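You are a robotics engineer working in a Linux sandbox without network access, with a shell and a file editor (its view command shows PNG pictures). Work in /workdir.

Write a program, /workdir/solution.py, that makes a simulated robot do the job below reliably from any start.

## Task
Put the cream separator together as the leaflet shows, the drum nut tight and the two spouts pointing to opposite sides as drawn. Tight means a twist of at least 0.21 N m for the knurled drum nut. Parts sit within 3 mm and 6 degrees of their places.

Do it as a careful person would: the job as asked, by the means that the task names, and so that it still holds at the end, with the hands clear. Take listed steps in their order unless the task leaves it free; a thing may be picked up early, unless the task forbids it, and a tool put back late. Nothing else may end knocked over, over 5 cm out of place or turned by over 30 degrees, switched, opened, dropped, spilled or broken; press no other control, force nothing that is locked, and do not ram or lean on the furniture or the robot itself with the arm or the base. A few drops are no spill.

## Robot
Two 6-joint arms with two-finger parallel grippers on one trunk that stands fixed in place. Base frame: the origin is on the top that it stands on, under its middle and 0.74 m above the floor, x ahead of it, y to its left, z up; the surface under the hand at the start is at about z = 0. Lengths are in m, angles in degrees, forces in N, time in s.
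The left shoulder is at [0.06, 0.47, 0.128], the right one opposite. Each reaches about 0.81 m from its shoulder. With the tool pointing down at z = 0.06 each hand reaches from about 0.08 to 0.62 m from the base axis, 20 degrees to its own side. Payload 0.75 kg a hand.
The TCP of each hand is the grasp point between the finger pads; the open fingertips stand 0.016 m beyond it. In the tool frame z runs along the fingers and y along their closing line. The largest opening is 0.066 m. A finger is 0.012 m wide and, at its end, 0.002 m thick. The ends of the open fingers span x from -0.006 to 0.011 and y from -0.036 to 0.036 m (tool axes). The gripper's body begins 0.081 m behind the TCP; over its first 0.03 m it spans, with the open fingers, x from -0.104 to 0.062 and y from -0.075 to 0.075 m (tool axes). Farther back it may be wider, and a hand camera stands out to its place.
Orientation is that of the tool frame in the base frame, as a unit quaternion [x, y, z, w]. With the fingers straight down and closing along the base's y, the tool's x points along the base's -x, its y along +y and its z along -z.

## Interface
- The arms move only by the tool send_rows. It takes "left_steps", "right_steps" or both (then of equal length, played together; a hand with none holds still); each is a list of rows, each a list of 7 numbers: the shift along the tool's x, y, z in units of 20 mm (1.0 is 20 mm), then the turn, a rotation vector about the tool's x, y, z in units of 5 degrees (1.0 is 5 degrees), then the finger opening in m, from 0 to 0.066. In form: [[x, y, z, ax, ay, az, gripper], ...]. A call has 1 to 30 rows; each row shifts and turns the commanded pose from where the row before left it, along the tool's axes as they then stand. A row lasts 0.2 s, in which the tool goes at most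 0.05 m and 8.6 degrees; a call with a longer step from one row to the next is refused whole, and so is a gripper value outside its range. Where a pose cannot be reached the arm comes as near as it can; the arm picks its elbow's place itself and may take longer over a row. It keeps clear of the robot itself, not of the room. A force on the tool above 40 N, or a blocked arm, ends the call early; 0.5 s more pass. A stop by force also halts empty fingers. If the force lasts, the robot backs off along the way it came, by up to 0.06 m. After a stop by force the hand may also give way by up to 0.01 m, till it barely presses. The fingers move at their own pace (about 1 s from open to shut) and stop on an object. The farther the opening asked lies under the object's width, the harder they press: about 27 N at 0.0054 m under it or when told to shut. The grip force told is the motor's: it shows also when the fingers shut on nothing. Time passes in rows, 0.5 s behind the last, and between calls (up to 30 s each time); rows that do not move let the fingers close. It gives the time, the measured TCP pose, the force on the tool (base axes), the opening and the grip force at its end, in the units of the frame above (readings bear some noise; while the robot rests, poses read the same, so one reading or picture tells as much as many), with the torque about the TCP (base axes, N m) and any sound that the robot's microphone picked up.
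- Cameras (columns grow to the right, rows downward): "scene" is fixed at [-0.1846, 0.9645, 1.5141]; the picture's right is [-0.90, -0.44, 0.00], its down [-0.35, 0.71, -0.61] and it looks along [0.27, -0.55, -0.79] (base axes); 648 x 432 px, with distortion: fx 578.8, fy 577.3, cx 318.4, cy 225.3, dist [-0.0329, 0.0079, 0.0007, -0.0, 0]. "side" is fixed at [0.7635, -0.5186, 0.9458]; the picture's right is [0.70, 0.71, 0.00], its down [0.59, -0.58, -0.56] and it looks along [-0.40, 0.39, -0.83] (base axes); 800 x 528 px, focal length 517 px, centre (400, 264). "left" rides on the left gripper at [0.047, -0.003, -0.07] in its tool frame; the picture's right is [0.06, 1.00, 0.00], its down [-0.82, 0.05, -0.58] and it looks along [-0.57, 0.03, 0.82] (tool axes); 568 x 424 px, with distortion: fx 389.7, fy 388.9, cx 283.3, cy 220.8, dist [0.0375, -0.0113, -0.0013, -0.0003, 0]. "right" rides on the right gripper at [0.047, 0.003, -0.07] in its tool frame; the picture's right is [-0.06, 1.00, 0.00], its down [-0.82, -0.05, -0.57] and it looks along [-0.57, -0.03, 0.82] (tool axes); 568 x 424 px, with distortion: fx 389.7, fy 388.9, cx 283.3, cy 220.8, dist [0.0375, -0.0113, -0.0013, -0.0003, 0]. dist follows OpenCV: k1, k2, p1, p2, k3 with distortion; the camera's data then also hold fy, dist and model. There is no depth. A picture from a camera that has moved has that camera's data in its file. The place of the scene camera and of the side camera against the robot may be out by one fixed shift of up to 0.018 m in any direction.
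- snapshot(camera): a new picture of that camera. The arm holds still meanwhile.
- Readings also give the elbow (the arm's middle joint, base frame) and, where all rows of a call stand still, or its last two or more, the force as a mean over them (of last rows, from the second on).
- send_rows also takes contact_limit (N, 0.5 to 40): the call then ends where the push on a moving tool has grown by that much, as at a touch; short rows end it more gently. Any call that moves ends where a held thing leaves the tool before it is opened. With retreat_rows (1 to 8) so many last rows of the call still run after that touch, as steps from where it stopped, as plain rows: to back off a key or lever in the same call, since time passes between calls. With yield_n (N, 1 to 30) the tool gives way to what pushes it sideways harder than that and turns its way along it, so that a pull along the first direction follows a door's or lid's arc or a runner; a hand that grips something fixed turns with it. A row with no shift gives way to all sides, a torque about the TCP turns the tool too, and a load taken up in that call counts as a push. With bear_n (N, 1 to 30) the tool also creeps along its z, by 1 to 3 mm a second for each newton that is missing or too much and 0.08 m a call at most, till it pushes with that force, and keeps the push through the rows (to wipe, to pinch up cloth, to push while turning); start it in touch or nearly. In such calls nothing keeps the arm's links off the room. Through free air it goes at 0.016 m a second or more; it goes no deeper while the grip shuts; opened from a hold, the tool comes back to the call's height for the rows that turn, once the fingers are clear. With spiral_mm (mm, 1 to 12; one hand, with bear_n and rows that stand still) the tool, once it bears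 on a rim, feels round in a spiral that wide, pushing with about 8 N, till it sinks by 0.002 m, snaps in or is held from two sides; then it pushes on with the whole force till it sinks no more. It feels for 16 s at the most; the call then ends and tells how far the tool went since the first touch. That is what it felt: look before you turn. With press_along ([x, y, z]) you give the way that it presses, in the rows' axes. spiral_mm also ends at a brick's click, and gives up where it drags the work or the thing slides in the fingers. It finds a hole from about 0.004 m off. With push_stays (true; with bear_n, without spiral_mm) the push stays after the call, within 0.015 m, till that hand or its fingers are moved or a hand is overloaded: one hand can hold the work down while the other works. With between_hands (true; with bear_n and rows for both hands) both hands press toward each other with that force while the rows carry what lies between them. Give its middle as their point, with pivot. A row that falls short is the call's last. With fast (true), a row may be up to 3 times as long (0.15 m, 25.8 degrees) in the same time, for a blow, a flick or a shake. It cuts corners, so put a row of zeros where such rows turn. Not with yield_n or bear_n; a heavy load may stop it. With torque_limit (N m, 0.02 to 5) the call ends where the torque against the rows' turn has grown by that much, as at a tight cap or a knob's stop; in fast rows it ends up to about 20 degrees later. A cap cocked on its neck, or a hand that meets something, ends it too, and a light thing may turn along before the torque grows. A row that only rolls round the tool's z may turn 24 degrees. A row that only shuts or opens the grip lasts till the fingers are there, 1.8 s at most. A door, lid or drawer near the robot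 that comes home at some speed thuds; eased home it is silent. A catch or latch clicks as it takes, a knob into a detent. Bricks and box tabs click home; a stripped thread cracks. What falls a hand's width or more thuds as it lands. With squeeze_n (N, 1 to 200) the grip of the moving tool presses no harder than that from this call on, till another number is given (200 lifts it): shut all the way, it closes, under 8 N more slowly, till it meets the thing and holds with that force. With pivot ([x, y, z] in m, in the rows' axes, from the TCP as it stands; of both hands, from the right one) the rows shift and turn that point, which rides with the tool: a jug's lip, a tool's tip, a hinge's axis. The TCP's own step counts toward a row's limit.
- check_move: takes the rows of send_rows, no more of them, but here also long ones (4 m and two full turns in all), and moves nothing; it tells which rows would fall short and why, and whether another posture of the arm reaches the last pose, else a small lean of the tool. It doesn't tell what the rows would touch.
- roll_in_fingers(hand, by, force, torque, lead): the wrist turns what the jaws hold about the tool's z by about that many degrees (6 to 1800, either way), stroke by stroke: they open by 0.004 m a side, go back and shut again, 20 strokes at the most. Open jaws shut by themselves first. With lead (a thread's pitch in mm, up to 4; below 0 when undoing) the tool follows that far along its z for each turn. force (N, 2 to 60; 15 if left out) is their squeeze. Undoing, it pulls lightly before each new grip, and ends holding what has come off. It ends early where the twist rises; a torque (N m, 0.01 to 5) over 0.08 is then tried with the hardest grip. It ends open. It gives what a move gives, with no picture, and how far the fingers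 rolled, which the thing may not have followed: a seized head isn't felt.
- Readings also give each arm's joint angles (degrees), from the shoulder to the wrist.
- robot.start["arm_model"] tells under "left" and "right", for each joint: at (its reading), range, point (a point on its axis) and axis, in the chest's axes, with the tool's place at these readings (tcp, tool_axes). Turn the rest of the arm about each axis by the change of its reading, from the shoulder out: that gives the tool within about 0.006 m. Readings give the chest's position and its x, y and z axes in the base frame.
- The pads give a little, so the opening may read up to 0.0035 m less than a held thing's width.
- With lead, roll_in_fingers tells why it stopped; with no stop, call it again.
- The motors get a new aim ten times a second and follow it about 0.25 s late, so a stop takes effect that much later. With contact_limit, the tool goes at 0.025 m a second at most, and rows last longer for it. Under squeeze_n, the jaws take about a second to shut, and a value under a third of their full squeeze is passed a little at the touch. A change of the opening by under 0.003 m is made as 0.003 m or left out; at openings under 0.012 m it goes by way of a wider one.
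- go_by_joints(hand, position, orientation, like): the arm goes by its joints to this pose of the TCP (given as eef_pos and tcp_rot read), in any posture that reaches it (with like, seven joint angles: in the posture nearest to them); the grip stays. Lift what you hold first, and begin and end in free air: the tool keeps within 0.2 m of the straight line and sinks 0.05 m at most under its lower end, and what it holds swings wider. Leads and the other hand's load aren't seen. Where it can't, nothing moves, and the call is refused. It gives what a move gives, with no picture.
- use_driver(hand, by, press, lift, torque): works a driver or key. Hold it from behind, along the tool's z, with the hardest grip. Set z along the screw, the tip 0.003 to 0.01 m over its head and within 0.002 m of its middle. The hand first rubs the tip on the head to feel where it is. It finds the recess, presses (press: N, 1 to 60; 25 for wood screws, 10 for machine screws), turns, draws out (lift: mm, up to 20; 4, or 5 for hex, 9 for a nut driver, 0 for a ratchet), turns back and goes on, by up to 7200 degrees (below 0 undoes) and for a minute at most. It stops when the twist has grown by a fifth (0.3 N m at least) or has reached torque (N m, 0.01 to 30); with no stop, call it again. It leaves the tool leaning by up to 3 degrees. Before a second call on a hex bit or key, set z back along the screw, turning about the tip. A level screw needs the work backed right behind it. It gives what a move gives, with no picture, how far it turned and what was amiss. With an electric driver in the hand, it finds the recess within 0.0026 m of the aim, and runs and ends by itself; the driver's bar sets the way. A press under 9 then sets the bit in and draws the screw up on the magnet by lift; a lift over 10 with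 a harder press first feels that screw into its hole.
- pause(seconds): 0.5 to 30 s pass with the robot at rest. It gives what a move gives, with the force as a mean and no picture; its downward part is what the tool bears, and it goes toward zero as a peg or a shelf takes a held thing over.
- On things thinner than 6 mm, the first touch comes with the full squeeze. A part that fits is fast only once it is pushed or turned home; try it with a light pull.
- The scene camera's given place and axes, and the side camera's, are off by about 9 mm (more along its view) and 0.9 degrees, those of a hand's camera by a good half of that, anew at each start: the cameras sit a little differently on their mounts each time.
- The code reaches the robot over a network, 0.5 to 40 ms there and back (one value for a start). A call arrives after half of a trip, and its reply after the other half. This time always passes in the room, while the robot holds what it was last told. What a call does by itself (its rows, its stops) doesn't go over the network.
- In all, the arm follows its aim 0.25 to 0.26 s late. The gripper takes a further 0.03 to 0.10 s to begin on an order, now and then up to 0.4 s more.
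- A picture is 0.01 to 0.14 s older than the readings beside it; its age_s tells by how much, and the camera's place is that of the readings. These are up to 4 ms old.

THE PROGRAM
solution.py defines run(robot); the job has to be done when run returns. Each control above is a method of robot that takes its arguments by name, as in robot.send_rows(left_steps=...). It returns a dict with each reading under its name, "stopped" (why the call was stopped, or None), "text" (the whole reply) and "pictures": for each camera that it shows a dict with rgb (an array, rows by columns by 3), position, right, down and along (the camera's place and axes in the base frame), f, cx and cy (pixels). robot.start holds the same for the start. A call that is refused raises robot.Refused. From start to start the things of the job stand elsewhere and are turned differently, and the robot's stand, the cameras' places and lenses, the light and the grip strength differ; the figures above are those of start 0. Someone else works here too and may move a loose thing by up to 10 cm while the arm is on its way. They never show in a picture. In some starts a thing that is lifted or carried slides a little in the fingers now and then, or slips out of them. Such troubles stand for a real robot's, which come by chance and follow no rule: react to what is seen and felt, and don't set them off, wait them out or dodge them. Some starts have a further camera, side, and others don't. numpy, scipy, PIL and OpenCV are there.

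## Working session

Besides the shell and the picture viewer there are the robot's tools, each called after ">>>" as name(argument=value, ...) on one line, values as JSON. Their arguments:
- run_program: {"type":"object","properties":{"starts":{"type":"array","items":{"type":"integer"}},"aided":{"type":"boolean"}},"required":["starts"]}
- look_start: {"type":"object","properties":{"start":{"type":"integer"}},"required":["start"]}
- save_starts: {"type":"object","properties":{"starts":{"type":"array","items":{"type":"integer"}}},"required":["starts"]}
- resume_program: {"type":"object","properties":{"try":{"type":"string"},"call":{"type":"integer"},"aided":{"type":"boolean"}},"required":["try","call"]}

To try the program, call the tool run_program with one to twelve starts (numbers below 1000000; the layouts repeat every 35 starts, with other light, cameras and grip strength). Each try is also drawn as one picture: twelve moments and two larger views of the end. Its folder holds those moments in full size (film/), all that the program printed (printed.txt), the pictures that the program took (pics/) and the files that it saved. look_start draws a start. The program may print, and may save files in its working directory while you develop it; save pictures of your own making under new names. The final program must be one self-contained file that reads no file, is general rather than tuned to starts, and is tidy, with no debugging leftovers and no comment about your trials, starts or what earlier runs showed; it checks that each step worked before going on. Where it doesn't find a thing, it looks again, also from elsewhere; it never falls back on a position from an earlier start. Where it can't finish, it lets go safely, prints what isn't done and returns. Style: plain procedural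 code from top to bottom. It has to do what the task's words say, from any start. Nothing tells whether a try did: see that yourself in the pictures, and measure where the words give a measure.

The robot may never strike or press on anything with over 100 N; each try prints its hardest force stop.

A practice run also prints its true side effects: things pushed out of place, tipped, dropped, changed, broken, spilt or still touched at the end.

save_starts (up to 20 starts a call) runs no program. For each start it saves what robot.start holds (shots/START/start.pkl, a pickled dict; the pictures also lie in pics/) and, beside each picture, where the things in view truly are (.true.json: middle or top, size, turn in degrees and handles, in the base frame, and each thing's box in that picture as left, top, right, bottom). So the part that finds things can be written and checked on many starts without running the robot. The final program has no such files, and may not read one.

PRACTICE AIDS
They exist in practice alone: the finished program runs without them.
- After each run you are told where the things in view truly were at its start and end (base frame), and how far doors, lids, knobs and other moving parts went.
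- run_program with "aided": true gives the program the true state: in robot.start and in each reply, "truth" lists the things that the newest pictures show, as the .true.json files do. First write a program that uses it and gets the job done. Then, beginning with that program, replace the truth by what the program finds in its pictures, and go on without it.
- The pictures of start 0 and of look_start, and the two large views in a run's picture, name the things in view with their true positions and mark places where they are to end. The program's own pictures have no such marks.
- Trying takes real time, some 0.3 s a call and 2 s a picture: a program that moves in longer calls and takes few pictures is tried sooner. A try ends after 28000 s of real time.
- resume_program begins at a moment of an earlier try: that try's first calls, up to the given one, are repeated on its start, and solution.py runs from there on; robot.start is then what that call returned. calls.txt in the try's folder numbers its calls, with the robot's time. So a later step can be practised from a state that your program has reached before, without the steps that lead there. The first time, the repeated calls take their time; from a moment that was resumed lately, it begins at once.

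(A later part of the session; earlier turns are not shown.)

```bash
cd /workdir; cat src/40_motion.py src/50_model.py
```

```text
# ---------------------------------------------------------------------------------------------
# Moving the soft arms

WIDE = 66.0
SAG = np.array([0, -0.22, -0.11, -1.0, -0.7, 0]) * DEG        # per N m of weight on the joint
FRICTION = np.array([0.17, 0.49, 0.82, 0.16, 0.33, 0.23]) * DEG
FRICTION_PER_LOAD = np.array([0, 0.1, -0.09, 0, 0, 0]) * DEG
LEAST_MOVE = np.array([0.05, 0.06, 0.06, 0.1, 0.08, 0.1]) * DEG   # a joint sticks on anything less
ROW_SHIFT, ROW_TURN = 48.0, 8.3 * DEG
MARGIN = 20.0                                                 # the gap that is kept on the way


def make_arm(hand):
    return Record(hand=hand, read=None, width=WIDE, opening=WIDE, command=None, lost=True,
                  goal=None, side=np.zeros(6), trail=np.zeros((2, 6)), twist=0.0,
                  errors=np.zeros(17), offsets=np.zeros(6), stand=np.eye(4),
                  told_mount=None, seen_mount=None, mount=None, mount_quality=-1.0, blank=None,
                  held=None, hold=None, unsure=None)


def take_reading(w, reading):
    for hand, arm in w.arms.items():
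        arm.read = read_joints(reading, hand)
        arm.width = 1000 * reading[hand + "_gripper_width"]
        arm.twist = read_pose(reading, hand)[:3, 2] @ reading[hand + "_moment"]
    return reading


def trailing(arm, q):
    """How far each joint's aim has to be ahead of the joint to move it backward and forward."""
    pose, axes, points = chain(arm.hand, q)
    shoulder, elbow, wrist = points[1:4]
    centres = np.array([(shoulder + elbow) / 2, (elbow + wrist) / 2, wrist + 80 * pose[:3, 2]])
    masses = np.array([0.8, 0.7, 0.8]) * (np.arange(3) >= np.array([[3], [0], [1], [2], [2], [3]]))
    levers = np.einsum("jm,jmk->jk", masses, centres - points[:, None]) / 1000
    load = (np.cross(levers, -9.81 * Z) * axes).sum(1)
    friction = FRICTION + FRICTION_PER_LOAD * np.abs(load)
    return SAG * load + np.array([-friction, friction]) + arm.trail


def renew_aim(w, arm):
    """In free air, sets the arm's aim outright, since rows drift and after a stop it is known only roughly."""
    try:
        take_reading(w, w.robot.go_by_joints(
            hand=arm.hand, position=(arm.command[:3, 3] / 1000).tolist(),
            orientation=Rotation.from_matrix(arm.command[:3, :3]).as_quat().tolist(),
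            like=np.insert(arm.read * JOINT_SIGNS[arm.hand] / DEG, 2, 0).tolist()))
        arm.lost, arm.goal = False, None
    except w.robot.Refused:
        pass


def send_poses(w, arm, poses, **options):
    """Sends the arm's aim through these poses."""
    rows, aims = [], [arm.command]
    for pose in poses:
        shift, spin = pose[:3, 3] - aims[-1][:3, 3], turn_between(aims[-1], pose)
        count = int(max(length(shift) / ROW_SHIFT, length(spin) / ROW_TURN)) + 1
        for _ in range(count):
            axes = aims[-1][:3, :3]
            rows.append(np.r_[shift @ axes / 20 / count, spin @ axes / (5 * DEG) / count,
                              arm.opening / 1000].round(9).tolist())
            aims.append(moved(aims[-1], shift / count, spin / count))
    for first in range(0, len(rows), 30):
        before = chain(arm.hand, arm.read)[0]
        reading = take_reading(w, w.robot.send_rows(**{arm.hand + "_steps": rows[first:first + 30]}, **options))
        now = chain(arm.hand, arm.read)[0]
        if "bear_n" in options:
            aims[-1] = moved(aims[first], now[:3, 3] - before[:3, 3], turn_between(before, now))
            arm.lost, arm.goal = True, None
        elif reading["stopped"]:
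            arm.command, arm.lost, arm.goal = now, True, None
            raise Mishap(reading["stopped"].split(";")[0])
    arm.command = aims[-1]


def drive(w, arm, path, free=True):
    """Takes the arm through these true joint angles, aiming ahead by what each joint trails.
    In free air it learns from where the arm ends."""
    if arm.goal is None:
        arm.goal, arm.side = arm.read, np.zeros(6)
    goals, aims = [arm.goal], []
    for q in path:
        goal = q - arm.offsets
        going = np.abs(goal - arm.goal) > LEAST_MOVE
        arm.goal, arm.side = np.where(going, goal, arm.goal), np.where(going, np.sign(goal - arm.goal), arm.side)
        back, forth = trailing(arm, goal)
        aims.append(goal + (forth + back) / 2 + arm.side * (forth - back) / 2)
        goals.append(arm.goal)
    send_poses(w, arm, [chain(arm.hand, aim)[0] for aim in aims + aims[-1:]])
    if free and not arm.lost:
        ways = np.ptp(goals, axis=0)
        miss = np.clip(goal - arm.read, -DEG, DEG) * (ways > 0)
        arm.trail += np.where([arm.side < 0, arm.side > 0], 0.5, 0.25 if ways.max() > 10 * DEG else 0.0) * miss


def set_fingers(w, arm, opening, squeeze=200):
    arm.opening = opening
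    send_poses(w, arm, [arm.command], squeeze_n=squeeze)


def eased(count):
    """Shares of a way for so many rows, with a soft start and end."""
    speeds = np.minimum(np.minimum(np.arange(count) + 0.7, np.arange(count)[::-1] + 0.35), 2)
    return np.cumsum(speeds) / speeds.sum()


def joint_path(arm, start, end):
    """Joint angles from start to end, moving all joints evenly."""
    poses = [tool_pose(arm, q) for q in np.linspace(start, end, 4)]
    far = sum(max(length(b[:3, 3] - a[:3, 3]) / 36, length(turn_between(a, b)) / (7.4 * DEG))
              for a, b in zip(poses, poses[1:]))
    return [start + (end - start) * share for share in eased(int(far + 2.5))]


def straight_path(arm, start, end, pace):
    """Joint angles along the straight line between two tool poses, at so many mm a row."""
    shift, spin = end[:3, 3] - start[:3, 3], turn_between(start, end)
    far = max(length(shift) / pace, length(spin) / (5 * DEG))
    path = [joints_for(arm, moved(start, shift * share, spin * share)) for share in eased(int(far + 2.2))]
    if any(q is None for q in path):
        raise Mishap("a place is out of reach")
    return path


def glide(w, arm, pose, pace=12.0, free=True):
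    """Moves the tool straight to a pose."""
    drive(w, arm, straight_path(arm, tool_pose(arm), pose, pace), free)


def rise(w, arm, pose, height, free=False):
    """Takes the tool straight up to so high above this pose, or as far as the arm reaches."""
    for height in np.arange(height, 3, -3):
        if joints_for(arm, raised(pose, height)) is not None:
            return glide(w, arm, raised(pose, height), 7, free)


def run_up(arm, pose, point, height):
    """A pose above this one from which all joints come to it in motion, so that none sticks.
    The given point of the tool comes straight down."""
    centre = carry(pose, point)
    outward = unit((centre - SHOULDER[arm.hand]) * [1, 1, 0])
    return raised(turned_about(pose, centre, 1.2 * DEG * outward), height)


def settle(w, arm, pose, point, across, up, tries=5):
    """Comes down to a pose again and again, until a point of the tool is near enough to its place."""
    for attempt in range(tries):
        miss = carry(pose, point) - carry(tool_pose(arm), point)
        if length(miss[:2]) < across * (1 + 0.12 * attempt) and abs(miss[2]) < up:
            return
        start = run_up(arm, pose, point, 9)
        drive(w, arm, straight_path(arm, tool_pose(arm), start, 12) + straight_path(arm, start, pose, 3.5))


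def lifted(arm, q, height, reach):
    """Joint angles with the tool at least this high and the wrist at most this far out."""
    pose = chain(arm.hand, q)[0]
    pose[2, 3] = max(pose[2, 3], height)
    wrist = pose[:3, 3] - WRIST_TO_TOOL * pose[:3, 2] - SHOULDER[arm.hand]
    reach = min(reach, np.sqrt(max(588 ** 2 - wrist[2] ** 2, 100)))
    pose[:2, 3] -= unit(wrist[:2]) * max(length(wrist[:2]) - reach, 0)
    q = unchain(arm.hand, pose)
    return np.clip(q, *(JOINT_RANGE + arm.offsets + np.array([[3], [-3]]) * DEG))


def waypoints(arm, q):
    """Joint angles to pass on a way from or to these: higher, nearer to the shoulder, or aside."""
    pose = tool_pose(arm, q)
    shifts = np.vstack([grid((-80, 0, 80), (-80, 0, 80), (5, 50)), grid((-35, 0, 35), (-35, 0, 35), [20]),
                        np.outer((-50, -110, -170), pose[:3, 2])])
    aside = [joints_for(arm, moved(pose, shift)) for shift in shifts]
    return ([lifted(arm, q, *limits) for limits in grid((110, 160, 210, 260, 320, 380), (600, 400, 280))]
            + [q for q in aside if q is not None and joint_room(arm, q) > 3 * DEG])


def clear_way(w, arm, start, goal):
    """The shortest path that keeps the margin to everything, or most of it. Near its ends the
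    gap may be as narrow as it is there."""
    cloud = load_points(arm)
    stops = np.array([start, goal, *np.unique(np.round(waypoints(arm, start) + waypoints(arm, goal), 3), axis=0)])
    places, ends = np.array([tool_pose(arm, q)[:3, 3] for q in stops]), room(w, arm, stops[:2], cloud)

    def margins(path):
        ways = length(np.array([tool_pose(arm, q)[:3, 3] for q in path])[:, None] - places[:2])
        return room(w, arm, path, cloud) / np.clip((0.7 * ends + 0.2 * ways).min(1), 1, MARGIN)

    rows = 2.5 + np.maximum(length(places[:, None] - places) / 36, np.abs(stops[:, None] - stops).max(2) / (7 * DEG))
    kept, checked = np.minimum.outer(*[np.r_[1, margins(stops[1:])]] * 2), set()
    for least in (1, 0.7, 0.4):
        while (onward := dijkstra(rows * (kept >= least), indices=1, return_predecessors=True)[1])[0] >= 0:
            legs = [(0, onward[0])]
            while legs[-1][1] != 1:
                legs.append((legs[-1][1], onward[legs[-1][1]]))
            for a, b in set(legs) - checked:
                kept[a, b] = kept[b, a] = margins(np.linspace(stops[a], stops[b], int(2 * rows[a, b]))[1:]).min()
                checked.add((a, b))
            if all(kept[leg] >= least for leg in legs):
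                return [q for a, b in legs for q in joint_path(arm, stops[a], stops[b])]
    raise Mishap("there is no clear way")


def travel(w, arm, pose):
    """Takes the tool to a pose, clear of everything."""
    if arm.lost:
        renew_aim(w, arm)
    goal = joints_for(arm, pose)
    if goal is None:
        raise Mishap("a place is out of reach")
    drive(w, arm, clear_way(w, arm, true_joints(arm), goal))


def around_shoulder(arm, bearing, reach, height, yaw=0.0, tilt=0.0):
    return frame(SHOULDER[arm.hand] * [1, 1, 0] + turn(bearing * Z) @ [reach, 0, height],
                 pointing(bearing + yaw, tilt))


def park(w, arm):
    travel(w, arm, around_shoulder(arm, 0, 260, 260))


def take_turn(w, arm):
    """Makes this the arm that works; the other one waits at its own side."""
    if w.working is not None and w.working is not arm:
        park(w, w.working)
    w.working = arm
    return arm


# ---------------------------------------------------------------------------------------------
# Calibrating the arms on what their cameras see

ERROR_SIZES = np.r_[[3 * DEG] * 6, [4.0] * 3, [0.4 * DEG] * 2, [0.3] * 3, [0.2 * DEG] * 3]
PLAY = np.array([0.06, 0.06, 0.08, 0.1, 0.1, 0.1]) * DEG      # what a joint differs from view to view


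def find_mount(arm, picture):
    """Measures where the hand's camera sits, from the open fingers in its picture."""
    view = make_view(picture)
    if arm.told_mount is None:
        arm.told_mount = invert(chain(arm.hand, arm.read)[0]) @ view.told
    view.pose = arm.told_mount
    fingers = shape("black", edges=mirrored(polyline(*finger_corners(arm.width))))
    pose = ranked_poses(view, fingers, [frame(shift) for shift in grid(*[span(16, 8)] * 3)],
                        grid(*[span(4.2, 0.6)] * 3))[0]
    fit = fit_pose(view, fingers, pose, slack=spread(5.0, 0.4 * DEG), widths=(2, 2, 1.5, 1, 1, 1))
    if fit.quality > arm.mount_quality:
        arm.seen_mount = arm.mount = invert(fit.pose) @ arm.told_mount
        arm.mount_quality = fit.quality
        arm.blank = Record(focal=view.focal, centre=view.centre, lens=view.lens, size=view.size,
                           covered=finger_cover(view, arm))


def finger_cover(view, arm):
    """The pixels that the hand's own fingers cover."""
    bare = Record(**{**vars(view), "pose": arm.mount})
    corners = finger_corners(arm.width)
    flare = corners[0] + [[0, 60, -40], [3, 60, -14], [3, 6.3, -14]]
    root = corners[-1] + np.array([[-9, 2.5, -24], [0, 60, -24]])
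    cover = np.zeros(view.rgb.shape[:2], np.uint8)
    for side in (1, -1):
        pixels = project(bare, np.vstack([flare, corners, root]) * [1, side, 1])
        cv2.fillPoly(cover, [pixels.round().astype(np.int32)], 1)
    return cv2.dilate(cover, cv2.getStructuringElement(cv2.MORPH_ELLIPSE, (9, 9)))


def hand_view(arm, picture):
    view = make_view(picture)
    view.arm, view.q = arm, unchain(arm.hand, view.told @ invert(arm.told_mount))
    view.play, view.sightings = np.zeros(6), []
    view.pose, view.covered = camera_pose(view)[0], finger_cover(view, arm)
    return view


def camera_pose(view):
    """Where the camera was by the calibration, and its twist for each of the arm's errors."""
    arm = view.arm
    tool, axes, points = chain(arm.hand, view.q + arm.errors[:6] + view.play)
    tool = arm.stand @ tool
    camera = tool @ arm.mount
    turns = np.vstack([axes @ arm.stand[:3, :3].T, X, Y, tool[:3, :3].T])
    pivots = np.vstack([carry(arm.stand, points), [SHOULDER[arm.hand]] * 2, [camera[:3, 3]] * 3])
    twists = np.zeros((17, 6))
    twists[np.r_[:6, 9:11, 14:17]] = np.c_[np.cross(pivots, turns), turns]
    twists[6:9, :3], twists[11:14, :3] = np.eye(3), tool[:3, :3].T
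    return camera, twists


def loosened(weight, ray, across, along):
    """The weight of a measured pose with some more doubt across its ray and, as a share, along it."""
    doubts = spread(across, 0.25 * DEG)
    doubts[:3, :3] += np.outer(ray, ray) * along ** 2
    return np.linalg.solve(np.eye(6) + weight @ doubts, weight)


def make_sighting(view, thing, fit):
    """A fit as a measurement in the camera's axes, no surer than shapes are known."""
    ray = fit.pose[:3, 3] - view.pose[:3, 3]
    weight = loosened(fit.information, ray, 0.1 + 0.0004 * length(ray), 0.004)
    axes = np.kron(np.eye(2), view.pose[:3, :3])
    return Record(thing=thing, pose=invert(view.pose) @ fit.unbiased, weight=axes.T @ weight @ axes, trust=1.0)


def add_sighting(view, thing, fit):
    view.sightings.append(make_sighting(view, thing, fit))


def calibrate(w, rounds=2):
    """Adjusts the arms' errors and the places of the things that were seen standing."""
    views = [view for view in w.views if view.sightings]
    things = list({id(s.thing): s.thing for view in views for s in view.sightings}.values())
    column = {id(thing): 34 + 2 * index for index, thing in enumerate(things)}
    size = 34 + 2 * len(things)
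    prior = np.r_[ERROR_SIZES, ERROR_SIZES, [300.0] * (size - 34)] ** -2
    for _ in range(rounds):
        matrix, pull, plays = np.diag(prior), np.zeros(size), []
        pull[:34] = -prior[:34] * np.r_[w.arms["left"].errors, w.arms["right"].errors]
        for view in views:
            view.pose, twists = camera_pose(view)
            axes = np.kron(np.eye(2), view.pose[:3, :3])
            used = np.r_[17 * HANDS.index(view.arm.hand) + np.arange(17),
                         [column[id(s.thing)] + k for s in view.sightings for k in (0, 1)]]
            block, force = np.zeros((len(used),) * 2), np.zeros(len(used))
            for index, sighting in enumerate(view.sightings):
                pose = view.pose @ sighting.pose
                gap = np.r_[sighting.thing.pose[:3, 3] - pose[:3, 3], pose[1, 2], -pose[0, 2], 0]
                rows = np.zeros((len(used), 6))
                rows[:17] = twists
                rows[:17, :3] += np.cross(twists[:, 3:], pose[:3, 3])
                rows[17 + 2 * index:19 + 2 * index, :2] = -np.eye(2)
                weight = axes @ sighting.weight @ axes.T
                if view.adjusted:
                    sighting.trust = 1 / (1 + gap @ weight @ gap / 16)
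                weighted = rows @ weight * sighting.trust
                block, force = block + weighted @ rows.T, force + weighted @ gap
            play = np.linalg.solve(block[:6, :6] + np.diag(PLAY ** -2),
                                   np.c_[force[:6] - view.play / PLAY ** 2, block[:6]])
            matrix[np.ix_(used, used)] += block - block[:, :6] @ play[:, 1:]
            pull[used] += force - block[:, :6] @ play[:, 0]
            plays.append((used, play))
        spreads = np.linalg.inv(matrix)
        step = spreads @ pull
        for view, (used, play) in zip(views, plays):
            view.play, view.adjusted = view.play + play[:, 0] - play[:, 1:] @ step[used], True
        for thing in things:
            thing.pose[:2, 3] += step[column[id(thing)]:][:2]
        for index, arm in enumerate(w.arms.values()):
            own = slice(17 * index, 17 * index + 17)
            errors = arm.errors = arm.errors + step[own]
            shoulder = frame(SHOULDER[arm.hand])
            arm.stand = moved(shoulder, errors[6:9], np.r_[errors[9:11], 0]) @ invert(shoulder)
            arm.mount = moved(arm.seen_mount, errors[11:14], errors[14:17])
    w.spreads, w.columns = spreads, column
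    for view in w.views:
        view.pose = camera_pose(view)[0]
        view.arm.offsets = view.arm.errors[:6] + view.play


def doubt(w, view, thing):
    """How far a thing may be from where a view should show it, by what the calibration knows."""
    twists = camera_pose(view)[1]
    rows = np.zeros((len(w.spreads), 3))
    rows[17 * HANDS.index(view.arm.hand):][:17] = twists[:, :3] + np.cross(twists[:, 3:], thing.pose[:3, 3])
    if id(thing) in w.columns:
        rows[w.columns[id(thing)]:][:2, :2] = -np.eye(2)
    return 2 + 2.5 * np.sqrt(np.linalg.eigvalsh(rows.T @ w.spreads @ rows).max())
```

```bash
cd /workdir; cat src/60_finding.py src/65_looking.py
```

```text
# ---------------------------------------------------------------------------------------------
# Finding things

TABLE = np.array([[-40.0, -680.0], [760.0, 600.0]])           # where a thing can be reached at all
MIDDLE = np.array([370.0, -30.0, 0.0])                        # where both hands reach well
LOOSE_FIT = spread(8.0, 4 * DEG)


def make_thing(name, pose, state="standing"):
    return Record(name=name, shape=SHAPES[name], pose=pose, state=state, hits=0.0, misses=0, turned=False)


def convincing(view, form, fit, quality=0.55):
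    return fit is not None and fit.quality > quality and colour_share(view, form, fit) > 0.55


def merit(fit):
    """Ranks fits that differ in how much of a shape they cover."""
    return fit.quality * np.sqrt(fit.share) * len(fit.pixels) ** 0.15


def upright(pose, form):
    return frame([pose[0, 3], pose[1, 3], form.rest])


def locate(view, form, pose, reach, others=()):
    """Fits a shape that is within reach of this pose. A fit from the pose itself is preferred."""
    widths = (2.5, 2, 1.5, 1.5, 1, 1)
    direct = fit_pose(view, form, pose, others, LOOSE_FIT, widths)
    if direct and direct.quality > 0.85:
        return direct
    tilts = grid(*[span(min(reach / 6, 6), 3) * DEG] * 2, [0])
    while True:
        shifts = sight_shifts(view, pose, reach, reach)
        pose = ranked_poses(view, form, [moved(pose, spin=tilt) for tilt in tilts], shifts, others)[0]
        if reach < 12:
            break
        reach /= 3
    found = fit_pose(view, form, pose, others, LOOSE_FIT, widths)
    return found if not direct or (found and found.quality > direct.quality + 0.03) else direct


def best_fit(view, form, fit, poses, shifts, others=()):
    """The best of a given fit and of those that begin at these poses and shifts."""
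    rivals = [fit_pose(view, form, pose, others, LOOSE_FIT, (4, 4, 3, 2, 1.5, 1.5, 1, 1))
              for pose in ranked_poses(view, form, poses, shifts, others)[:8]]
    return max(filter(None, [fit, *rivals]), default=None,
               key=lambda rival: (rival.quality - (0.27 if rival is fit else 0.3)) * len(rival.pixels))


def red_place(view):
    """Where a view shows a large red patch in the middle of the table, if it does."""
    red = cv2.morphologyEx((colour_maps(view)["red"] & (view.covered == 0)).astype(np.uint8),
                           cv2.MORPH_CLOSE, np.ones((15, 15)))
    _, _, stats, centres = cv2.connectedComponentsWithStats(red)
    places = pixels_on_level(view, centres[1:], SHAPES["base"].height / 2)
    areas = stats[1:, 4] * (length(places - view.pose[:3, 3]) / view.focal[0]) ** 2
    areas[length(places - MIDDLE) > 230] = 0
    return places[areas.argmax()] * [1, 1, 0] if areas.max(initial=0) > 2500 else None


def sight_base(view, place):
    """Fits the base near this place in a view, which need not be calibrated yet."""
    fit = locate(view, SHAPES["base"], frame(place), 40)
    return fit if convincing(view, SHAPES["base"], fit) and fit.share > 0.7 else None


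def sight_known(w, view, target=None):
    """Measures the things that the view should show, and counts for each whether it does."""
    for thing in present(w):
        if (thing.state in ("held", "loose") or length(thing.pose[:3, 3] - view.pose[:3, 3]) > 560
                or sighting_of(view, thing)):
            continue
        others = present(w, thing)
        share = visible_edges(view, thing.shape, thing.pose, others)[2]
        if share < (0.1 if thing is target else 0.25 if thing.state == "seated" else 0.45):
            continue
        reach = doubt(w, view, thing)
        fit = locate(view, thing.shape, thing.pose, reach, others)
        if (convincing(view, thing.shape, fit, 0.45 if thing is target else 0.55)
                and length((fit.pose - thing.pose)[:2, 3]) < 4 + 2 * reach):
            add_sighting(view, thing, fit)
            thing.hits, thing.misses = thing.hits + fit.quality * fit.share, 0
        elif share > 0.8:
            thing.misses += 1


def sighting_of(view, thing):
    return next((sighting for sighting in view.sightings if sighting.thing is thing), None)


def candidates(view, form, free, stances):
    """The poses at which a shape lies best on the view's edges, the best first. Each is one of
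    these stances, shifted over the table."""
    middles, eye, found = [carry(stance, Z * form.height / 2) for stance in stances], view.pose[:3, 3], []
    level, wanted = np.mean(middles, 0)[2], free & (direction_maps(view).max(0) > 70)
    for pixel in grid(np.arange(36, view.size[0] + 26, 71), np.arange(36, view.size[1] + 26, 71)):
        centre = pixels_on_level(view, pixel[None], level)[0]
        far = length(centre - eye)
        margin = 36 + form.radius * view.focal[0] / far * 0.7
        (left, top), (right, bottom) = np.maximum(pixel - margin, 0).astype(int), (pixel + margin).astype(int)
        if far > 600 or wanted[top:bottom, left:right].sum() < 25:
            continue
        shifts = pixels_on_level(view, pixel + grid(span(36, 2), span(36, 2)), level) - centre
        for stance, middle in zip(stances, middles):
            pose = moved(stance, (centre - middle) * [1, 1, 0])
            points, tangents = outline(form, local(pose, eye), 5 * far / view.focal[0])
            if len(points) < 10:
                continue
            pick = np.linspace(0, len(points) - 1, 70).astype(int)
            points, tangents = carry(pose, points[pick]), tangents[pick] @ pose[:3, :3].T
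            normals = unit(project(view, points + 0.1 * tangents) - project(view, points))[:, ::-1] * [1, -1]
            scores = edge_scores(view, points, normals, shifts)
            for _ in range(2):
                best = scores.argmax()
                found.append((scores[best], moved(pose, shifts[best])))
                scores[length(shifts - shifts[best]) < form.radius] = 0
    return [pose for score, pose in sorted(found, key=lambda entry: -entry[0])
            if score > 0.2 and (pose[:2, 3] > TABLE[0]).all() and (pose[:2, 3] < TABLE[1]).all()]


def apart(form, poses, count, each=1):
    """The first so many of these poses, with no more than some of them at any one place."""
    kept, places = [], np.zeros((0, 3))
    for pose in poses:
        place = carry(pose, Z * form.height / 2)
        if (length(places - place) < form.radius).sum() < each:
            kept, places = kept + [pose], np.vstack([places, place])
        if len(kept) == count:
            break
    return kept


def unexplained(view, colour):
    """Which pixels have this colour and show neither a finger nor a thing that the view measured."""
    free = (view.covered == 0).astype(np.uint8)
    for sighting in view.sightings:
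        points = visible_edges(view, sighting.thing.shape, sighting.thing.pose)[0]
        if len(points) and colour in ("white", "black", sighting.thing.shape.colour):
            hull = cv2.convexHull(project(view, points).astype(np.int32))
            cv2.polylines(cv2.fillConvexPoly(free, hull, 0), [hull], True, 0, 9)
    return (free > 0) & colour_maps(view)[colour]


def overlap(first, second):
    apart = length(first.pose[:2, 3] - second.pose[:2, 3])
    return apart < 0.8 * (first.shape.radius + second.shape.radius)


def sight_new(w, view, names):
    """Looks for things of these kinds in a calibrated view and adds them to the known ones."""
    known, found = present(w), []
    for name in names:
        form = SHAPES[name]
        poses = candidates(view, form, unexplained(view, form.colour), [frame(Z * form.rest)])
        for pose in apart(form, poses, 12 if name == "disc" else 3):
            thing = make_thing(name, pose)
            if any(overlap(thing, s.thing) and s.thing.hits > 1.5 for s in view.sightings):
                continue
            others = [other for other in known if not overlap(thing, other)]
            fit = locate(view, form, thing.pose, 5, others)
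            if (convincing(view, form, fit, 0.6) and fit.share > 0.55 and lean_of(fit.pose) < 7 * DEG
                    and abs(fit.pose[2, 3] - form.rest) < 12):
                thing.pose, thing.hits = upright(fit.pose, form), fit.quality * fit.share
                found.append((merit(fit), thing, fit))
    for _, thing, fit in sorted(found, key=lambda entry: -entry[0]):
        rivals = [other for other in present(w) if other.state != "held" and overlap(thing, other)]
        if all(other.misses and (other.hits < 1.5 or other.name == thing.name) for other in rivals):
            for other in rivals:
                other.state = "gone"
            w.things.append(thing)
            add_sighting(view, thing, fit)


def lowest(form, pose):
    """The height of a shape's lowest point."""
    return pose[2, 3] + (form.profile @ [-np.sin(lean_of(pose)), pose[2, 2]]).min()


def shrunk(view, free, scale):
    """A smaller copy of a view, in which only edges on and beside the free pixels count."""
    size = (view.size * scale).astype(int)
    rgb, shown = (cv2.resize(image, size, interpolation=cv2.INTER_AREA) for image in (view.rgb, free.astype(np.uint8)))
    return Record(rgb=rgb, covered=1 - cv2.dilate(shown, np.ones((5, 5))), directions=None, pose=view.pose, size=size,
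                  focal=view.focal * size / view.size, centre=(view.centre + 0.5) * size / view.size - 0.5,
                  lens=view.lens)


def fallen_fits(w, view, name):
    """The fits of a part in any posture to what a view shows and no known thing explains."""
    form, stances, fits = SHAPES[name], [], []
    size, free = np.hypot(form.radius, form.height / 2), unexplained(view, form.colour)
    for lean in np.arange(0, 91 if name in ("seal", "nut") else 181, 10) * DEG:
        for way in np.linspace(0, 2 * np.pi, int(36 * np.sin(lean)) + 1, endpoint=False):
            pose = frame(rotation=turn(lean * np.array([np.cos(way), np.sin(way), 0])))
            stances.append(raised(pose, 3 - lowest(form, pose)))
    small = shrunk(view, free, min(0.07 * view.pose[2, 3] / size, 1))
    poses = (pose for pose in candidates(small, form, small.covered == 0, stances)
             if gaps_to(w.leaflet, np.linspace(carry(pose, Z * form.height / 2), view.pose[:3, 3], 30)).min() > 0)
    for pose in apart(form, poses, 24, 8):
        middle = carry(pose, Z * form.height / 2)
        leans = [turned_about(pose, middle, pose[:3, :3] @ lean) for lean in grid(*[span(6, 3) * DEG] * 2, [0])]
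        fit = best_fit(view, form, None, leans, sight_shifts(view, pose, 0.12 * size + 2, 20), present(w))
        fit = fit and locate(view, form, fit.pose, 4, present(w))
        if convincing(view, form, fit, 0.6) and fit.share > 0.45 and -10 < lowest(form, fit.pose) < 50:
            fits.append(fit)
    return sorted(fits, key=lambda fit: -merit(fit))


def mark_scores(w, views, name, poses):
    """How well a thing's marks lie on edges of these views at each of these poses."""
    edges = np.array(MARKS[name], float)
    counts = np.clip(length(edges[:, 1] - edges[:, 0]) / 6, 1, 14).astype(int)
    points = np.vstack([start + (end - start) * ((np.arange(count) + 0.5) / count)[:, None]
                        for (start, end), count in zip(edges, counts)])
    tangents = np.repeat(unit(edges[:, 1] - edges[:, 0]), counts, axis=0)
    poses = np.array(poses)
    points = np.einsum("pij,nj->pni", poses[:, :3, :3], points) + poses[:, None, :3, 3]
    tangents = np.einsum("pij,nj->pni", poses[:, :3, :3], tangents)
    total, count = np.zeros(len(poses)), np.zeros(len(poses))
    for view in views:
        pixels = project(view, points)
        shown = in_sight(view, pixels) & (local(view.pose, points)[..., 2] > 10)
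        if len(poses) < 1000:
            shown[shown] = unhidden(points[shown], view.pose[:3, 3], present(w))
        along = project(view, points[shown] + 0.1 * tangents[shown]) - pixels[shown]
        layers = np.round(np.arctan2(-along[:, 0], along[:, 1]) * 12 / np.pi).astype(int) % 12
        column, row = (pixels[shown] + 0.5).astype(int).T
        scores = np.zeros(shown.shape)
        scores[shown] = direction_maps(view)[layers, row, column] / 255
        if SHAPES[name].colour in ("blue", "yellow"):
            tinted = cv2.dilate(colour_maps(view)[SHAPES[name].colour].astype(np.uint8), np.ones((5, 5)))
            scores[shown] *= tinted[row, column]
        total, count = total + scores.sum(1), count + shown.sum(1)
    return total / (count + 0.7 * points.shape[1])


def find_yaw(w, thing, views):
    """Turns a thing about its axis to where its marks are seen. Tells whether they are, clearly."""
    yaws = span(45 if thing.name in ("base", "bottom") else 180, 1) * DEG
    scores = mark_scores(w, views, thing.name, [thing.pose @ frame(rotation=turn(yaw * Z)) for yaw in yaws])
    best = yaws[scores.argmax()]
    near = np.abs(wrap(yaws - best)) < 3.5 * DEG
    if scores.max() < max(0.1, 2 * np.median(scores)):
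        return False
    yaw = best + np.average(wrap(yaws - best)[near], weights=scores[near] ** 3)
    thing.pose[:3, :3], thing.turned = thing.pose[:3, :3] @ turn(yaw * Z), True
    return True


def find_leaflet(w, views):
    """Finds the leaflet's stand from its foot and side edges."""
    def best(places, count):
        poses = [frame([x, y, 0], turn(yaw * DEG * Z)) for x, y, yaw in places]
        return places[np.argsort(-mark_scores(w, views, "leaflet", poses))[:count]]

    views = [view for view in views if view.pose[0, 2] > 0]
    lines = best(grid(np.arange(480, 760, 2), [0], span(24, 1)), 12)
    places = np.vstack([line + grid([0], span(200, 2), [0]) @ turn(line[2] * DEG * Z).T for line in lines])
    x, y, yaw = best(places, 1)[0]
    return make_thing("leaflet", frame([x, y, 0], turn(yaw * DEG * Z) @ LEAFLET_LEAN))


# ---------------------------------------------------------------------------------------------
# Looking around

CAMERA = np.array([47.0, 0.0, -70.0])                         # in the tool's frame
SIGHT = unit(np.array([-0.42, 0.0, 0.9]))                     # from the camera past the fingertips
CELLS = np.array([cell for cell in grid(np.arange(0, 750, 30), np.arange(-660, 601, 30), [25])
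                  if 130 < min(length((cell - shoulder)[:2]) for shoulder in SHOULDER.values()) < 700])


def snapshot(w, arm):
    picture = w.robot.snapshot(camera=arm.hand)["pictures"][arm.hand]
    if arm.mount_quality < 0.9 and arm.width > WIDE - 1:
        find_mount(arm, picture)
    for view in w.views:
        view.light = view.directions = view.colours = None
    w.views.append(hand_view(arm, picture))
    return w.views[-1]


def forget_pictures(w):
    for view in w.views:
        view.rgb = view.light = view.directions = view.colours = view.covered = None


def missing(w):
    """The kinds of things of which not all are known for sure."""
    names = [step.name for step in STEPS] + ["holder"]
    sure = [thing.name for thing in present(w)
            if thing.state != "standing" or (thing.hits > 1.2 and thing.misses < 2)]
    return [name for name in dict.fromkeys(names) if sure.count(name) < names.count(name)]


def forget(w, thing):
    """Notes that a thing has left its place. What it was laid out on stays behind."""
    if thing.state != "standing" or thing.hits > 1.2:
        w.last_seen[thing.name] = thing.pose[:3, 3] * [1, 1, 0]
        if thing.state == "standing" and thing.shape.rest:
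            stand = "seal stand" if thing.name == "seal" else "peg"
            w.fixtures.append(make_thing(stand, frame(w.last_seen[thing.name])))
    thing.state = "gone"


def weed(w):
    """Drops the things that were seen by mistake, or twice, or have turned up elsewhere."""
    standing = [thing for thing in present(w, w.base) if thing.state == "standing"]
    for thing in sorted(standing, key=lambda thing: thing.hits):
        kin = [other for other in present(w, thing) if other.name == thing.name]
        surplus = sum(other.hits > 1.2 and not other.misses for other in kin) >= max(
            sum(step.name == thing.name for step in STEPS), 1)
        if (thing.misses > 1.1 * thing.hits or (surplus and (thing.misses or thing.hits < 1.2))
                or any(other.state == "standing" and overlap(thing, other) for other in kin)):
            forget(w, thing)


def study(w, view, target=None):
    """Measures all that a view shows, looks in it for what is missing, and calibrates the arm."""
    sight_known(w, view, target)
    calibrate(w)
    weed(w)
    if missing(w):
        sight_new(w, view, missing(w))
        calibrate(w)
    return view


def looking_at(target, axes, distance):
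    return frame(target - axes @ (CAMERA + distance * SIGHT), axes)


def bearing_of(arm, place):
    offset = place - SHOULDER[arm.hand]
    return np.arctan2(offset[1], offset[0])


def view_from(w, arm, pose):
    """The view that the open hand would have at this pose; None if it cannot get there."""
    q = joints_for(arm, pose)
    if q is None or joint_room(arm, q) < 3 * DEG or room(w, arm, [q], hand_points(WIDE))[0] < 18:
        return None
    return Record(**vars(arm.blank), pose=pose @ arm.mount, q=q, arm=arm, tool=pose)


def look_from(w, place):
    """Takes a picture from a place that view_from gave; None if the hand does not get there."""
    try:
        take_turn(w, place.arm).opening = WIDE
        travel(w, place.arm, place.tool)
    except Mishap:
        return None
    return snapshot(w, place.arm)


def look_closely(w, arm, thing, yaw, tilt, level=0.5, back=0.0):
    """Takes a picture of a thing from close by, with the hand turned about like this if it can be.
    The camera aims at this share of the thing's height and stands so much farther back."""
    form, best = thing.shape, (np.inf, None)
    target = carry(thing.pose, Z * form.height * level)
    near = 125 + 1.2 * form.radius + 0.45 * form.height + back
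    options = grid(span(180, 30) * DEG, np.arange(-12, 61, 12) * DEG, (0, 40, 100))
    costs = np.abs(options - [0, tilt, 0]) @ [1 / (30 * DEG), 1 / (16 * DEG), 1 / 40]
    for cost, (swing, lean, farther) in sorted(zip(costs, options), key=lambda entry: entry[0]):
        if cost >= best[0]:
            break
        view = view_from(w, arm, looking_at(target, pointing(yaw + swing, lean), near + farther))
        if view:
            share = visible_edges(view, form, thing.pose, present(w, thing))[2]
            best = min(best, (cost + 12 * max(0.8 - share, 0), view.tool), key=lambda entry: entry[0])
    if best[1] is None:
        raise Mishap(f"the {thing.name} cannot be looked at")
    arm.opening = WIDE
    travel(w, arm, best[1])
    return snapshot(w, arm)


def coverage(w, view):
    """How well a view shows each cell of the table, from 0 to 0.9."""
    eye, shown = view.pose[:3, 3], local(view.pose, CELLS)[:, 2] > 0
    for offset in (22 * X, -22 * X, 22 * Y, -22 * Y):
        shown &= in_sight(view, project(view, CELLS + offset))
    shown[shown] = unhidden(CELLS[shown], eye, [thing for thing in present(w) if thing.shape.height > 50])
    return shown * np.clip((600 - length(CELLS - eye)) / 200, 0, 0.9)


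def lookouts(w, arm):
    """Views of the table from all over an arm's reach."""
    inward, views = -np.sign(SHOULDER[arm.hand][1]), []
    for bearing, yaw in grid(np.arange(-45, 91, 15) * inward, (-45, 0, 45)) * DEG:
        for reach, height, tilt in ((190, 220, -22), (260, 250, -12), (350, 260, -8), (440, 240, -6),
                                    (480, 230, 2), (360, 340, 0)):
            view = view_from(w, arm, around_shoulder(arm, bearing, reach, height, yaw, tilt * DEG))
            if view:
                view.shown = coverage(w, view)
                views.append(view)
    return views


def search(w, found, unseen, limit):
    """Looks over the table, first where most is unseen, until found is true of a view."""
    places = [view for arm in w.arms.values() for view in lookouts(w, arm)]

    def worth(place):
        way = np.abs(place.q - true_joints(place.arm)).max() / (40 * DEG)
        return place.shown @ unseen / (3 + way + 4 * (place.arm is not w.working))

    for _ in range(min(limit, len(places))):
        view = look_from(w, places.pop(int(np.argmax([worth(place) for place in places]))))
        if view and found(study(w, view)):
            return
        unseen = unseen * (1 - coverage(w, view)) if view else unseen
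        for thing in present(w):
            if thing.state == "standing" and thing.hits <= 1.2 and not thing.misses:
                unseen[length((CELLS - thing.pose[:3, 3])[:, :2]).argmin()] += 4


def sight_fallen(w, view, name):
    """Looks in a view for a part that lies anyhow, and makes sure of it from another side."""
    form, fits = SHAPES[name], fallen_fits(w, view, name)
    if not fits:
        return
    thing, scored = make_thing(name, fits[0].pose, "loose"), []
    offset = thing.pose[:3, 3] - view.pose[:3, 3]
    yaw = np.arctan2(offset[1], offset[0])
    yaw += 50 * DEG * np.sign(wrap(bearing_of(view.arm, thing.pose[:3, 3]) - yaw))
    try:
        second = study(w, look_closely(w, view.arm, thing, yaw, 24 * DEG, back=20))
    except Mishap:
        return
    for fit in fits:
        again = locate(second, form, fit.pose, 11, present(w))
        if (convincing(second, form, again, 0.6) and again.share > 0.45 and again.pose[:3, 2] @ fit.pose[:3, 2] > 0.99
                and length((again.pose - fit.pose)[:3, 3]) < 12):
            scored.append((merit(fit) + merit(again) + 0.05 * again.pose[2, 2], again.pose))
    if scored and name in missing(w):
        thing.pose = max(scored, key=lambda entry: entry[0])[1]
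        if not any(length((other.pose - thing.pose)[:3, 3]) < 8 for other in present(w)):
            w.things.append(thing)


def find_again(w, name, limit):
    """Searches for a part that has fallen or was moved, first around where it was last."""
    def found(view):
        if name in missing(w):
            sight_fallen(w, view, name)
        return name not in missing(w)

    way = length((CELLS - w.last_seen.get(name, MIDDLE))[:, :2])
    search(w, found, 0.02 + np.exp(-(way / 110) ** 2), limit)


def find_base(w, arm, guess):
    """Looks at the base from three sides, which gives the arm its first calibration."""
    seen = []
    for attempt, (swing, tilt) in enumerate(np.array([(0, 22), (48, 6), (-48, 6)] * 6) * DEG):
        if w.base:
            guess = w.base.pose[:3, 3]
        elif guess is None:
            guess = MIDDLE + [-40 * (attempt // 6), 120 * np.sin(2 * attempt), 0]
        place = view_from(w, arm, looking_at(guess + 40 * Z, pointing(bearing_of(arm, guess) + swing, tilt), 255))
        view = place and len(seen) < 3 and look_from(w, place)
        guess = red_place(view) if view else guess
        fit = view and guess is not None and sight_base(view, guess)
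        if fit:
            if w.base is None:
                w.base = make_thing("base", upright(fit.pose, SHAPES["base"]), "seated")
                w.things.append(w.base)
            add_sighting(view, w.base, fit)
            calibrate(w, 3)
            seen.append(view)
    if len(seen) < 2:
        raise Mishap(f"the {arm.hand} hand does not find the base")
    for view in seen:
        study(w, view)


def survey(w):
    """Calibrates both arms and finds the base, the leaflet and the parts."""
    for arm in w.arms.values():
        travel(w, arm, around_shoulder(arm, arm.read[0], 260, 260))
        park(w, arm)
    guess = red_place(make_view(w.robot.snapshot(camera="scene")["pictures"]["scene"]))
    for arm in w.arms.values():
        find_base(w, arm, guess)
    unseen = np.prod([1 - coverage(w, view) for view in w.views], axis=0)
    search(w, lambda view: not set(missing(w)) - {"holder"}, unseen, 24)
    for thing in present(w):
        if thing.name in MARKS and thing.name != "bottom":
            find_yaw(w, thing, [view for view in w.views if sighting_of(view, thing)])
    w.leaflet, w.floor = find_leaflet(w, w.views), 0.0
    w.fixtures.append(w.leaflet)
    forget_pictures(w)
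```

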